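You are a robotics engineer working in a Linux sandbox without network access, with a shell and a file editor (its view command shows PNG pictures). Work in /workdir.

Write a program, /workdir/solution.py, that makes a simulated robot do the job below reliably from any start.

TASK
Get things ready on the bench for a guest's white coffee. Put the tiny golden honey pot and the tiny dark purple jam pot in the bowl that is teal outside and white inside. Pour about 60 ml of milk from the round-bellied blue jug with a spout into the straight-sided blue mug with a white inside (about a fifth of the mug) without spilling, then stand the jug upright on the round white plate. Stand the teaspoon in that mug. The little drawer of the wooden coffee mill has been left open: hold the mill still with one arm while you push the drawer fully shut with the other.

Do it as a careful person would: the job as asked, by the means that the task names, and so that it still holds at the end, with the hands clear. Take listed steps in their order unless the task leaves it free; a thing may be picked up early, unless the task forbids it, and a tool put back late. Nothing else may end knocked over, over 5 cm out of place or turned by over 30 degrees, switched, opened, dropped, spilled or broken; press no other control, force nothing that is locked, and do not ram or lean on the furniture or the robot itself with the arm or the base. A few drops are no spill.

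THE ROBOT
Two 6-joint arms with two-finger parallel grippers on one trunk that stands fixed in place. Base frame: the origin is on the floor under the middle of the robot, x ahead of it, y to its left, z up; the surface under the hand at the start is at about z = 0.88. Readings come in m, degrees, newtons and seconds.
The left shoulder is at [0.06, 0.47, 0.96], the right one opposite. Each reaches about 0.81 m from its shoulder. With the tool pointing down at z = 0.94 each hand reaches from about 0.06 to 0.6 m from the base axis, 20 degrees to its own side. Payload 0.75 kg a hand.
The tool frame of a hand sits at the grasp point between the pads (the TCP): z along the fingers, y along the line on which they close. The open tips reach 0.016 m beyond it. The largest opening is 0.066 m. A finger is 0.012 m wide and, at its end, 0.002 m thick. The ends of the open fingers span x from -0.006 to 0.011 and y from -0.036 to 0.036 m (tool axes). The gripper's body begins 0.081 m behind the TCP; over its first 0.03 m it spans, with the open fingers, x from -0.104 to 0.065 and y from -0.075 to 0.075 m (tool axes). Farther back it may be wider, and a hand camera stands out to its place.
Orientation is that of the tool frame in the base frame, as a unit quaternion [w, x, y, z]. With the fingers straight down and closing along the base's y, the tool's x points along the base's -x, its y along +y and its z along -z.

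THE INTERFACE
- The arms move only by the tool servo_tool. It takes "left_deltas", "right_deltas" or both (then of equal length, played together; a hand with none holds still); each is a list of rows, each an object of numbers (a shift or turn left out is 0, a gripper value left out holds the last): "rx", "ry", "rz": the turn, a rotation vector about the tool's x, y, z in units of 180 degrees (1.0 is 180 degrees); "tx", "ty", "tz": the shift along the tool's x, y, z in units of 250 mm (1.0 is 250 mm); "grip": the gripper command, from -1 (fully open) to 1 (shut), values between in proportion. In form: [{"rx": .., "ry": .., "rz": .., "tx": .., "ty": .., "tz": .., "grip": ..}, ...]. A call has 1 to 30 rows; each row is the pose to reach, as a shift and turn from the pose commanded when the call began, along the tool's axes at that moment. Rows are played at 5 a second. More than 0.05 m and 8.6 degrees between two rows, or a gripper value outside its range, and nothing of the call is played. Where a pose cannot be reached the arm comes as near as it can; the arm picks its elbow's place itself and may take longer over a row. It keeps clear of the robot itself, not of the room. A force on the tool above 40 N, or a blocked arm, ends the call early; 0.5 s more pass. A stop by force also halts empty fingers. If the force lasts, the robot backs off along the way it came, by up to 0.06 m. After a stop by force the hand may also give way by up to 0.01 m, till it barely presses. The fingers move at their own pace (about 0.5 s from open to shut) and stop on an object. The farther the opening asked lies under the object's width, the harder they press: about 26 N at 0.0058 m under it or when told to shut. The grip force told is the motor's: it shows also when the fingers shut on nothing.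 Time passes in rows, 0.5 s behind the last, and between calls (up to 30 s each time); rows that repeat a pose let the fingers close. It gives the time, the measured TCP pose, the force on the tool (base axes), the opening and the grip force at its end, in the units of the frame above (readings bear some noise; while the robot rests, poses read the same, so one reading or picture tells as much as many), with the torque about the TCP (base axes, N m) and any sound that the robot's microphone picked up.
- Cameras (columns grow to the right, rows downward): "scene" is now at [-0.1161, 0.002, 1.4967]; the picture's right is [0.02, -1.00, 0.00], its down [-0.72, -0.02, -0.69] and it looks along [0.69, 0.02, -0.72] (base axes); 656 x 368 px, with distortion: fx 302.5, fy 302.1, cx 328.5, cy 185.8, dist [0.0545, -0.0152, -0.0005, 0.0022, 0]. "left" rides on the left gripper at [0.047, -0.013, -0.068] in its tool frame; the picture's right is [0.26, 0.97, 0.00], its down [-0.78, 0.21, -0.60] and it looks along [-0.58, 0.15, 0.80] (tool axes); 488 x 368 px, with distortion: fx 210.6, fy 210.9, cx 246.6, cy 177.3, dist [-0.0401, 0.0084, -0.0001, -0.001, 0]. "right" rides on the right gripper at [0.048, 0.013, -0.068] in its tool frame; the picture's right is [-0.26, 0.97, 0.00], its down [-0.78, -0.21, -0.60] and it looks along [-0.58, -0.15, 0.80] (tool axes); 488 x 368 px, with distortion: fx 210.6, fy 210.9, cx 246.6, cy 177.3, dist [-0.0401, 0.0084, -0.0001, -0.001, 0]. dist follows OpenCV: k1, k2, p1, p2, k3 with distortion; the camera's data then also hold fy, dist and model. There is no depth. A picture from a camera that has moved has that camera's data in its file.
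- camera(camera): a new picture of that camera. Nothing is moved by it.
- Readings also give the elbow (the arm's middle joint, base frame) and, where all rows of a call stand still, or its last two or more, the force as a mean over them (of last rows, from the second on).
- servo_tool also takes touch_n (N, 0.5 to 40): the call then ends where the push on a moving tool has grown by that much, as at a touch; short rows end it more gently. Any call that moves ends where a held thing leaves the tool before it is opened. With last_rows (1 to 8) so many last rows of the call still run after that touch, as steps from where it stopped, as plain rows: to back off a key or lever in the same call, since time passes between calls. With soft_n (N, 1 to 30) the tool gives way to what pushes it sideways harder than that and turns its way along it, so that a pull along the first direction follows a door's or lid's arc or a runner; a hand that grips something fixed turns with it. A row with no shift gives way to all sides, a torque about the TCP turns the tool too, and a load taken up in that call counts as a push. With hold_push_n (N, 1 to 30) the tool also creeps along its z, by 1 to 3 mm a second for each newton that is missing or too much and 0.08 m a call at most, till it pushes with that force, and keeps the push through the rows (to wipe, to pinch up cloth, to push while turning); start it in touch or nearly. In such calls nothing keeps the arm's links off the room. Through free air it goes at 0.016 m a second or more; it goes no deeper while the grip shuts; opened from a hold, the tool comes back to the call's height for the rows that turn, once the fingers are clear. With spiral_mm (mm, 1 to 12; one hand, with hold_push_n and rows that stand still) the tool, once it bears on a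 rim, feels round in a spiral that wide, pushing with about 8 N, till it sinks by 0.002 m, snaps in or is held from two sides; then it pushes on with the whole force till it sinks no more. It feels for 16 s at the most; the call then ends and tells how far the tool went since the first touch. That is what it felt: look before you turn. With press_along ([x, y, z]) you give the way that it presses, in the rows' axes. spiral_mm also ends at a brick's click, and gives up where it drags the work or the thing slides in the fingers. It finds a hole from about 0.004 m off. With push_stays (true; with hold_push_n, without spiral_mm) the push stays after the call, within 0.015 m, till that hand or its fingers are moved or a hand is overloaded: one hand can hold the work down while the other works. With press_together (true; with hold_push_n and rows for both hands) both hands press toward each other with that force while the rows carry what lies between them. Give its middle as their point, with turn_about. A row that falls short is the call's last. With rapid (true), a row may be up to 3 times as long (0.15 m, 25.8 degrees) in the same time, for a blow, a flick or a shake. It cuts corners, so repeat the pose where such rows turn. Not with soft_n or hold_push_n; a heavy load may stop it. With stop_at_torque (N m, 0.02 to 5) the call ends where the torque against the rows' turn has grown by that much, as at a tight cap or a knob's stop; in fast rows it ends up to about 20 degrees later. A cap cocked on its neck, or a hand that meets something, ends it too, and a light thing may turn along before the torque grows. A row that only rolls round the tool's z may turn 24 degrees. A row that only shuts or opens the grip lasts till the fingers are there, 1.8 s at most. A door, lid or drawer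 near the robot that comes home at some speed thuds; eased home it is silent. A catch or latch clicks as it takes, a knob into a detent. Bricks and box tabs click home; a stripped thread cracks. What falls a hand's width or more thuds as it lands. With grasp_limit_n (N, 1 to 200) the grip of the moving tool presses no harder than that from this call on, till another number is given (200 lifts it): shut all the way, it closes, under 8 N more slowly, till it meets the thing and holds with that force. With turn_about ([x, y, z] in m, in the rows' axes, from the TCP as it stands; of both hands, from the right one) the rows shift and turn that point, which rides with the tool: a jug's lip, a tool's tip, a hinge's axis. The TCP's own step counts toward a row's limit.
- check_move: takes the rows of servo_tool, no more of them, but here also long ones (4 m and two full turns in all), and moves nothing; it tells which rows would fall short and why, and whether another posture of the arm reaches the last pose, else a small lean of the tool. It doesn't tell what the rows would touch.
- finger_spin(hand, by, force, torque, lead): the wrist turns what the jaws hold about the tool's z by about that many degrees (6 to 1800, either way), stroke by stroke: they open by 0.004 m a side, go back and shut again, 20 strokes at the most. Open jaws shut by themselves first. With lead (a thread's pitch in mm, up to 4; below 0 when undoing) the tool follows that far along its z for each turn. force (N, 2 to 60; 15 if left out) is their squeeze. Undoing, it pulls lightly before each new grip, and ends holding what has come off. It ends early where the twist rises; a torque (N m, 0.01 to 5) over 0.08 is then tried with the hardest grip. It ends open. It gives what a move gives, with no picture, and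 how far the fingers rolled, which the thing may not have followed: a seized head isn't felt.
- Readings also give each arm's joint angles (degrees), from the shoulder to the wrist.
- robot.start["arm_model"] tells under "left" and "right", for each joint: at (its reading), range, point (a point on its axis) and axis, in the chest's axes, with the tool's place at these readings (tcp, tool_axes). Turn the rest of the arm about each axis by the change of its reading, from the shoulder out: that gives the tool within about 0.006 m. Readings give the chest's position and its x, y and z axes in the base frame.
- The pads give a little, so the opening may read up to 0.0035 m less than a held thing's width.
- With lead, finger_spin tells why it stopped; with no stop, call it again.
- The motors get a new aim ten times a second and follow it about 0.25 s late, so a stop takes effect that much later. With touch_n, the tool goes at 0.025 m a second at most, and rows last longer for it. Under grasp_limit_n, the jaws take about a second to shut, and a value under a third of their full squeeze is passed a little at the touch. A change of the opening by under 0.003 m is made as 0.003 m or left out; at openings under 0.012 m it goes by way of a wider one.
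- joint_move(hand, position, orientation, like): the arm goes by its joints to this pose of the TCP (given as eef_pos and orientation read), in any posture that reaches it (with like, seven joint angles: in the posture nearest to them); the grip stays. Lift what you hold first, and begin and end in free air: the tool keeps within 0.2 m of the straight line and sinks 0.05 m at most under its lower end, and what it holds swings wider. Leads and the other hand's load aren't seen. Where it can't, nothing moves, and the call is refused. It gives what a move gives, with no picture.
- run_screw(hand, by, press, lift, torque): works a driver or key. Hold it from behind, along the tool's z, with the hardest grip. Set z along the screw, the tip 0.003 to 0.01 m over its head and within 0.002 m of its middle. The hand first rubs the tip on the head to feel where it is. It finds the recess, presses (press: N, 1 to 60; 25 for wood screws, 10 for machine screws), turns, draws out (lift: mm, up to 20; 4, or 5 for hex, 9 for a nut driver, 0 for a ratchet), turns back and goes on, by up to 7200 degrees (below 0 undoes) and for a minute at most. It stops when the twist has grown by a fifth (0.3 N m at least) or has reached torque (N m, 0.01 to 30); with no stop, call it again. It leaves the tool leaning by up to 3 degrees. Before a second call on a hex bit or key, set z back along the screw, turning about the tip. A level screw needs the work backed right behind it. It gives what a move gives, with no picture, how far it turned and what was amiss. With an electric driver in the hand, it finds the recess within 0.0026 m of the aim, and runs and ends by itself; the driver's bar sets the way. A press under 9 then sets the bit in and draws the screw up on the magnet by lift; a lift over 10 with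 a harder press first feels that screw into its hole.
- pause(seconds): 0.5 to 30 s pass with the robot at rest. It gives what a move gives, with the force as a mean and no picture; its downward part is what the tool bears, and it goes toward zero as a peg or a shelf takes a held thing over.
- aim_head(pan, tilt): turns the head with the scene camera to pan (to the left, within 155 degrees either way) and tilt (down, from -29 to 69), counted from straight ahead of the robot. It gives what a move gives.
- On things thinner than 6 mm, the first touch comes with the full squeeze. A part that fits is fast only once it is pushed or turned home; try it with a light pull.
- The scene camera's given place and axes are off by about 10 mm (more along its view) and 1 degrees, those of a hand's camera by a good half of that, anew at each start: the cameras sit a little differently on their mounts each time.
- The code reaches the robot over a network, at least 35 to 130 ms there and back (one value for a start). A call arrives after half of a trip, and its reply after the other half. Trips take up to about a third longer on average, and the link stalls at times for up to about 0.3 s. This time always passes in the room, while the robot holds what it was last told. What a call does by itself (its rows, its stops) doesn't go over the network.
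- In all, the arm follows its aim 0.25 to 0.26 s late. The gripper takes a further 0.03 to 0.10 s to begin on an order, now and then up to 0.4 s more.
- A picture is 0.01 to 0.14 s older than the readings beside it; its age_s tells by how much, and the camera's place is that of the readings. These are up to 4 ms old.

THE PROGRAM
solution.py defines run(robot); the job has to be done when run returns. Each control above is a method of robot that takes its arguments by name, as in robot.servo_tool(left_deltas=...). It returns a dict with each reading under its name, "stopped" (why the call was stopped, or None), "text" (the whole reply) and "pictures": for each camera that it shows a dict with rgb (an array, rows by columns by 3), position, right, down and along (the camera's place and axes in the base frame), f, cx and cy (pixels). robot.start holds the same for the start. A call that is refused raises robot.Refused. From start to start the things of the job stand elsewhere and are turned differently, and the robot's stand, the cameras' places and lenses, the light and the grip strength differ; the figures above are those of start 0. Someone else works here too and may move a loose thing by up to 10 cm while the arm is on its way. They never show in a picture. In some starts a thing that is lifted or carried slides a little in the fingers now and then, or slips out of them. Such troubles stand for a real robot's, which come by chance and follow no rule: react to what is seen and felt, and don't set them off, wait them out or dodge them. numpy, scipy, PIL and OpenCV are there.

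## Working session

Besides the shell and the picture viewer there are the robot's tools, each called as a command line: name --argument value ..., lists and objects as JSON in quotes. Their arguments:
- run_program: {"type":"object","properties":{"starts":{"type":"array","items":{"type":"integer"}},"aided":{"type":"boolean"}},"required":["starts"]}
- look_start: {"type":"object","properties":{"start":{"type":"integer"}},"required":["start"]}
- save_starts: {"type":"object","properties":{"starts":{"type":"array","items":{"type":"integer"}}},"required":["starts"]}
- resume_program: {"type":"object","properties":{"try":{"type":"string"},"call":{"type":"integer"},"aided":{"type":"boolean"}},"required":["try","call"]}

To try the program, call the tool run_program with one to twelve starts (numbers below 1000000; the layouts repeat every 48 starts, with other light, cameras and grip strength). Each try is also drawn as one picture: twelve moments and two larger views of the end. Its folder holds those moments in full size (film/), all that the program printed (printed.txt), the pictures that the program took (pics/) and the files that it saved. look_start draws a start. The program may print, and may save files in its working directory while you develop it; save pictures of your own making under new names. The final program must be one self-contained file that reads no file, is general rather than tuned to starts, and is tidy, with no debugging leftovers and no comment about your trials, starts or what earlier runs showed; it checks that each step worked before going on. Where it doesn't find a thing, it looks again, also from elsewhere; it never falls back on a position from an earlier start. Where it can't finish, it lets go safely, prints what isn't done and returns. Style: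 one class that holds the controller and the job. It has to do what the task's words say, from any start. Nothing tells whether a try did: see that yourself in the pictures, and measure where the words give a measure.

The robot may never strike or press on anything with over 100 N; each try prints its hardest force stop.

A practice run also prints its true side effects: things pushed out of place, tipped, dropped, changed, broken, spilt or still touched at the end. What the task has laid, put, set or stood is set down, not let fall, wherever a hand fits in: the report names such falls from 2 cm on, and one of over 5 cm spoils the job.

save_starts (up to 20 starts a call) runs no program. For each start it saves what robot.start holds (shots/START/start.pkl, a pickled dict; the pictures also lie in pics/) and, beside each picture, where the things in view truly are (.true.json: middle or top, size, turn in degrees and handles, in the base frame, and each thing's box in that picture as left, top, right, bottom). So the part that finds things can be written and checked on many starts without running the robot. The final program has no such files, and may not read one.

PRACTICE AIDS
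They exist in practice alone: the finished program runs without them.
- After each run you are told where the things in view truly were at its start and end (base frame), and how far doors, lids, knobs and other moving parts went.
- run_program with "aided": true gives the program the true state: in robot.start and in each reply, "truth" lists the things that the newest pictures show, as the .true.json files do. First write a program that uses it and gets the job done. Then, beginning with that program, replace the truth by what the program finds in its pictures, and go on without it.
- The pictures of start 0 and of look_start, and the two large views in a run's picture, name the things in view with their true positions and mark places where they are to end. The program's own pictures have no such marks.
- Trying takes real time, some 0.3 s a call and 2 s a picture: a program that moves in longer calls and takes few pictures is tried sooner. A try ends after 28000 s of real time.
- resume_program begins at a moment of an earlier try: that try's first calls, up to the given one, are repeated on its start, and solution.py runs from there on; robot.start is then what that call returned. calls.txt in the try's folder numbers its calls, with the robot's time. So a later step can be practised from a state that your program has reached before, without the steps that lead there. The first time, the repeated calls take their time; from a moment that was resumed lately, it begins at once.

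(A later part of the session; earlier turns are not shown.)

```bash
cd /workdir; cat runs/051_start245/log.txt | cut -c1-220 | tail -120
```

```text
  [244] t=295.1 cpu=29 left bowl:0.59 drawer:0.83 jug:0.91 mill:0.91 mug:0.82 plate:0.95 
  [245] t=295.1 cpu=29 right bowl:0.61 drawer:1.00 jug:0.92 mill:0.86 mug:0.91 plate:0.92 spoon:0.88 
  [246] t=295.1 cpu=30 scene mill:0.93 
  [247] t=295.1 cpu=30 left drawer:0.83 mill:0.91 
  [248] t=295.1 cpu=30 right drawer:1.00 mill:0.86 
  places plate=[ 458. -313.]/0 bowl=[459. 433.]/-0 mug=[ 479. -133.]/180 jug=[399. -31.]/-159 mill=[551.  57.]/-90 drawer=[491.  57.]/-90 honey=[446. 446.]/45 jam=[477. 416.]/-16 spoon=[ 368. -199.]/-90
 t=295.1 choose spoon right -0.9911 [-0.5   0.   -0.87] [-0.87  0.    0.5 ]
 t=295.1 TROUBLE no hand has room to move the spoon
  [249] t=295.1 cpu=31 scene bowl:0.81 jug:0.97 mill:0.95 mug:0.85 plate:0.85 spoon:0.66 
  [250] t=295.1 cpu=31 scene  
  [251] t=295.1 cpu=31 left bowl:0.61 drawer:0.83 jug:0.92 mill:0.90 mug:0.78 plate:0.95 
  [252] t=295.1 cpu=31 right bowl:0.68 drawer:1.00 jug:0.92 mill:0.80 mug:0.96 plate:0.92 spoon:0.95 
  [253] t=295.1 cpu=31 scene  
  [254] t=295.1 cpu=31 left bowl:0.61 drawer:0.83 jug:0.92 mill:0.91 mug:0.78 plate:0.95 
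  [255] t=295.1 cpu=31 right bowl:0.67 drawer:1.00 jug:0.93 mill:0.81 mug:0.96 plate:0.92 spoon:0.95 
  [256] t=295.1 cpu=32 scene mill:0.95 
  [257] t=295.1 cpu=32 left drawer:0.83 mill:0.90 
  [258] t=295.1 cpu=32 right drawer:1.00 mill:0.81 
  places plate=[ 458. -313.]/0 bowl=[459. 433.]/-0 mug=[ 479. -133.]/179 jug=[399. -31.]/-159 mill=[551.  57.]/-90 drawer=[491.  57.]/-90 honey=[446. 447.]/45 jam=[477. 416.]/-16 spoon=[ 368. -199.]/-90
 t=295.1 choose spoon right -0.9911 [-0.5   0.   -0.87] [-0.87  0.    0.5 ]
 t=295.1 TROUBLE no hand has room to move the spoon
  [259] t=295.1 cpu=33 scene bowl:0.81 jug:0.96 mill:0.95 mug:0.85 plate:0.85 spoon:0.66 
  [260] t=295.1 cpu=33 scene  
  [261] t=295.1 cpu=33 left bowl:0.61 drawer:0.83 jug:0.90 mill:0.90 mug:0.82 plate:0.94 
  [262] t=295.1 cpu=33 right bowl:0.63 drawer:1.00 jug:0.91 mill:0.86 mug:0.94 plate:0.92 spoon:0.90 
  [263] t=295.1 cpu=33 scene  
  [264] t=295.1 cpu=33 left bowl:0.61 drawer:0.83 jug:0.91 mill:0.91 mug:0.82 plate:0.94 
  [265] t=295.1 cpu=33 right bowl:0.63 drawer:1.00 jug:0.89 mill:0.86 mug:0.93 plate:0.92 spoon:0.93 
  [266] t=295.1 cpu=34 scene mill:0.95 
  [267] t=295.1 cpu=34 left drawer:0.83 mill:0.91 
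  [268] t=295.1 cpu=34 right drawer:1.00 mill:0.86 
  places plate=[ 458. -313.]/0 bowl=[459. 433.]/-0 mug=[ 479. -133.]/179 jug=[399. -31.]/-159 mill=[551.  57.]/-90 drawer=[491.  58.]/-90 honey=[446. 447.]/45 jam=[477. 416.]/-16 spoon=[ 368. -199.]/-90
 t=295.1 choose spoon right -0.9911 [-0.5   0.   -0.87] [-0.87  0.    0.5 ]
 t=295.1 TROUBLE no hand has room to move the spoon
 t=295.1 STEP shut the mill's drawer
  [269] t=295.1 cpu=35 scene bowl:0.83 jug:0.93 mill:0.93 mug:0.87 plate:0.85 spoon:0.66 
  [270] t=295.1 cpu=35 scene  
  [271] t=295.1 cpu=35 left bowl:0.61 drawer:0.89 jug:0.89 mill:0.91 mug:0.82 plate:0.94 
  [272] t=295.1 cpu=35 right bowl:0.73 drawer:1.00 jug:0.92 mill:0.88 mug:0.95 plate:0.94 spoon:0.88 
  [273] t=295.1 cpu=35 scene  
  [274] t=295.1 cpu=35 left bowl:0.60 drawer:0.89 jug:0.89 mill:0.90 mug:0.82 plate:0.94 
  [275] t=295.1 cpu=35 right bowl:0.72 drawer:1.00 jug:0.92 mill:0.88 mug:0.94 plate:0.94 spoon:0.88 
  [276] t=295.1 cpu=36 scene mill:0.93 
  [277] t=295.1 cpu=36 left drawer:0.89 mill:0.90 
  [278] t=295.1 cpu=36 right drawer:1.00 mill:0.88 
  places plate=[ 458. -313.]/0 bowl=[459. 433.]/-0 mug=[ 479. -133.]/179 jug=[399. -31.]/-159 mill=[551.  57.]/-90 drawer=[491.  58.]/-90 honey=[446. 447.]/45 jam=[477. 416.]/-16 spoon=[ 368. -199.]/-90
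 t=295.1 mill plan 0.0255 left [[0.374, 0.417, -0.828], [-0.052, 0.014, 0.167]] 0.0 [105.  50. 180.  25.]
      #228 servo l n=11 t=309.0 p=[0.541, 0.1418, 1.0968] w=0.034 g=0.1 F=[-21.0, 13.3, -12.2] q=[32, 25, 53, 6, 70, 23] 
    settle left [ 1.3  4.1 -1.8] [[0.3, -0.1, -0.0, -0.1, -0.0, 0.2], [0.1, -0.3, 0.6, 0.1, 0.3, 0.4]]
  [279] t=309.0 cpu=37 left mill:0.79 
      #230 servo l n=1 t=309.9 p=[0.541, 0.1363, 1.0985] w=0.034 g=0.0 F=[-9.1, 8.0, -3.1] q=[33, 26, 53, 6, 69, 25] 
    settle left [ 1.6 -0.9  0.7] [[0.3, 0.1, -0.0, -0.3, -0.0, 0.2], [0.2, -0.3, 0.3, 0.1, -0.1, 0.5]]
      #231 servo l n=2 t=310.9 p=[0.5534, 0.1252, 1.0694] w=0.034 g=0.1 F=[-19.0, 14.9, -9.3] q=[33, 29, 52, 5, 66, 26] 
    settle left [-0.3 -0.   0.2] [[0.3, 0.1, -0.0, -0.3, -0.0, 0.2], [0.2, -0.3, 0.2, 0.1, 0.1, 0.4]]
  [280] t=310.9 cpu=37 left mill:0.66 
      #233 servo l n=2 t=312.0 p=[0.5653, 0.112, 1.05] w=0.034 g=0.1 F=[2.2, 0.0, 5.7] q=[34, 32, 51, 6, 63, 24] 
      #234 servo l n=1 t=312.9 p=[0.5669, 0.1148, 1.0442] w=0.034 g=0.0 F=[-1.3, 0.5, 2.9] q=[33, 33, 51, 6, 64, 24] 
    settle left [ 1.2 -1.1 -0.8] [[0.2, -0.0, -0.0, -0.2, -0.4, 0.3], [-0.1, -0.3, 0.1, -0.2, -0.6, 0.4]]
  [281] t=312.9 cpu=37 left mill:0.64 
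    settle left [ 1.2 -1.5 -1. ] [[0.2, -0.0, -0.0, -0.2, -0.4, 0.3], [-0.1, -0.3, 0.1, -0.2, -0.6, 0.4]]
      #236 servo l n=1 t=314.0 p=[0.5664, 0.1137, 1.0441] w=0.003 g=32.6 F=[-9.0, 3.8, -0.4] q=[34, 33, 51, 6, 64, 24] 
 t=314.0 gripped mill 0.003 32.6
  [282] t=314.0 cpu=37 left mill:0.67 
      #238 servo r n=22 t=319.9 p=[0.3927, 0.0646, 0.9731] w=0.0 g=24.7 F=[-14.1, -28.8, -7.5] q=[64, 50, 31, -18, 80, -132] 
    settle right [-0.5  0.8 -0.2] [[0.1, 0.2, 0.3, 0.1, -0.2, -0.2], [-0.0, -0.4, 0.1, -0.1, 0.0, -0.0]]
  [283] t=319.9 cpu=38 right drawer:0.70 jug:0.87 mill:0.56 
      #240 servo r n=2 t=321.1 p=[0.4055, 0.0607, 0.9528] w=0.0 g=24.5 F=[16.3, 32.4, 3.3] q=[63, 47, 41, -21, 71, -128] 
    settle right [-0.2 -0.1 -1.6] [[0.1, 0.2, 0.2, 0.1, -0.2, -0.2], [-0.1, -0.2, 0.1, 0.2, 0.1, -0.0]]
  [284] t=321.1 cpu=38 right  GONE mill
    settle right [-0.2 -0.1 -1.6] [[0.1, 0.2, 0.2, 0.1, -0.2, -0.2], [-0.1, -0.2, 0.1, 0.2, 0.1, -0.0]]
  [285] t=321.1 cpu=38 left mill:0.70 
      #243 servo r n=10 t=323.9 p=[0.4276, 0.0581, 0.9518] w=0.0 g=24.8 F=[12.4, 25.8, 0.7] q=[62, 44, 50, -27, 60, -126] 
  [286] t=323.9 cpu=38 left mill:0.73 
 t=323.9 pushed 0.045 given 0.0 held -0.0006 z 0.0599
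      #245 servo r n=7 t=326.1 p=[0.4423, 0.059, 0.9529] w=0.0 g=25.4 F=[13.3, 28.0, 1.0] q=[62, 44, 52, -33, 56, -121] 
  [287] t=326.1 cpu=39 left mill:0.69 
 t=326.1 pushed 0.028 given -0.0 held 0.001 z 0.0629
      #247 servo r n=10 t=328.8 p=[0.4506, 0.0565, 0.9503] w=0.0 g=24.7 F=[7.4, 16.4, -2.0] q=[62, 43, 56, -36, 52, -119] 
  [288] t=328.8 cpu=39 left mill:0.71 
 t=328.8 pushed 0.019 given 0.0 held 0.0015 z 0.0603
      #249 servo r n=9 t=331.3 p=[0.4598, 0.057, 0.9502] w=0.0 g=24.5 F=[-3.0, -1.4, 3.6] q=[61, 44, 56, -39, 50, -118] 
  [289] t=331.3 cpu=39 left mill:0.72 
 t=331.3 pushed 0.012 given -0.0 held -0.0005 z 0.0611
      #251 servo r n=7 t=333.4 p=[0.4655, 0.0575, 0.9497] w=0.0 g=24.1 F=[-3.9, -4.4, 3.9] q=[61, 44, 56, -42, 48, -116] 
  [290] t=333.4 cpu=39 left mill:0.70 
 t=333.4 pushed 0.006 given -0.0001 held -0.0005 z 0.0607
      #253 servo r n=6 t=335.4 p=[0.4681, 0.0582, 0.9478] w=0.0 g=24.6 F=[-9.4, -9.6, 2.9] q=[61, 44, 57, -44, 47, -114] 
  [291] t=335.4 cpu=39 left drawer:0.09 mill:0.74 
 t=335.4 pushed 0.002 given 0.0002 held 0.0006 z 0.0591
      #255 servo r n=6 t=337.3 p=[0.469, 0.0598, 0.9478] w=0.0 g=24.9 F=[-10.4, -11.6, 2.0] q=[61, 44, 57, -45, 46, -113] 
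  [292] t=337.3 cpu=39 left drawer:0.00 mill:0.65 
 t=337.3 pushed -0.001 given 0.0006 held 0.0022 z 0.0595
      #257 servo r n=6 t=339.2 p=[0.4692, 0.0593, 0.9472] w=0.0 g=25.1 F=[-14.8, -22.2, -1.0] q=[61, 44, 57, -44, 47, -114] 
  [293] t=339.2 cpu=39 left drawer:0.00 mill:0.70 
 t=339.2 pushed -0.0035 given 0.0009 held 0.0045 z 0.059
      #259 servo r n=6 t=341.1 p=[0.4703, 0.0616, 0.9488] w=0.0 g=24.5 F=[-15.3, -18.8, -0.1] q=[61, 44, 56, -44, 46, -114] 
  [294] t=341.1 cpu=39 left drawer:0.00 mill:0.73 
 t=341.1 pushed -0.006 given 0.0021 held 0.0059 z 0.0606
      #261 servo r n=3 t=342.4 p=[0.4703, 0.0576, 0.9527] w=0.0 g=24.5 F=[11.0, 23.5, -4.0] q=[61, 44, 56, -43, 47, -115] 
      #262 servo r n=3 t=343.6 p=[0.4544, 0.0557, 0.9621] w=0.0 g=24.5 F=[1.1, 1.3, -8.9] q=[61, 43, 54, -36, 53, -121] 
      #264 servo l n=1 t=344.7 p=[0.5668, 0.1149, 1.0418] w=0.0336 g=0.0 F=[7.6, -5.6, 7.6] q=[33, 33, 51, 6, 64, 25] 
      #265 servo l n=7 t=346.7 p=[0.5351, 0.1401, 1.0947] w=0.0336 g=0.1 F=[16.6, -11.2, 4.5] q=[33, 25, 54, 6, 70, 25] 
      #266 servo l n=10 t=349.3 p=[0.2662, 0.3611, 1.1687] w=0.0336 g=0.0 F=[10.1, -5.0, 7.8] q=[16, -28, 97, 14, 99, -40] 
    settle left [-1.5 -0.1 -0.8] [[-0.1, -0.0, 0.2, -0.2, -0.3, -0.3], [-0.1, -0.4, 0.1, -0.0, -0.6, 0.4]]
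      #267 servo l n=1 t=351.1 p=[0.2665, 0.3619, 1.1688] w=0.0656 g=0.0 F=[-0.9, -1.9, 0.2] q=[16, -28, 97, 14, 100, -40] 
      #268 servo r n=22 t=356.1 p=[0.2702, -0.354, 1.1742] w=0.0 g=24.5 F=[10.1, 5.5, 8.4] q=[18, -29, 98, 13, 96, -41] 
    settle right [0.  0.6 0.9] [[0.1, 0.2, -0.2, -0.2, 0.1, -0.2], [0.4, 0.0, 0.1, 0.4, 0.2, 0.2]]
      #269 servo r n=1 t=357.3 p=[0.2699, -0.3545, 1.1735] w=0.0658 g=0.1 F=[7.6, 4.2, 5.7] q=[18, -29, 98, 13, 96, -41] 
  [296] t=357.3 cpu=39 scene bowl:0.82 jug:0.93 mill:0.91 mug:0.85 plate:0.85 spoon:0.72 
  [297] t=357.3 cpu=39 scene  
  [298] t=357.3 cpu=40 left bowl:0.63 jug:0.95 mill:0.89 mug:0.78 plate:0.94 
  [299] t=357.3 cpu=40 right bowl:0.67 jug:0.90 mill:0.85 mug:0.92 plate:0.94 spoon:0.93 
  [300] t=357.3 cpu=40 scene  
  [301] t=357.3 cpu=40 left bowl:0.62 jug:0.94 mill:0.90 mug:0.79 plate:0.94 
  [302] t=357.3 cpu=40 right bowl:0.67 jug:0.88 mill:0.85 mug:0.92 plate:0.94 spoon:0.93 
  [303] t=357.3 cpu=40 scene mill:0.91 
  [304] t=357.3 cpu=41 left mill:0.90 
  [305] t=357.3 cpu=41 right mill:0.85 
  places plate=[ 458. -313.]/0 bowl=[459. 433.]/-0 mug=[ 479. -133.]/179 jug=[399. -31.]/-159 mill=[554.  59.]/-88 drawer=[551.  59.]/-88 honey=[446. 447.]/45 jam=[477. 416.]/-16 spoon=[ 368. -199.]/-90
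 t=357.3 drawer gap 0.003
```

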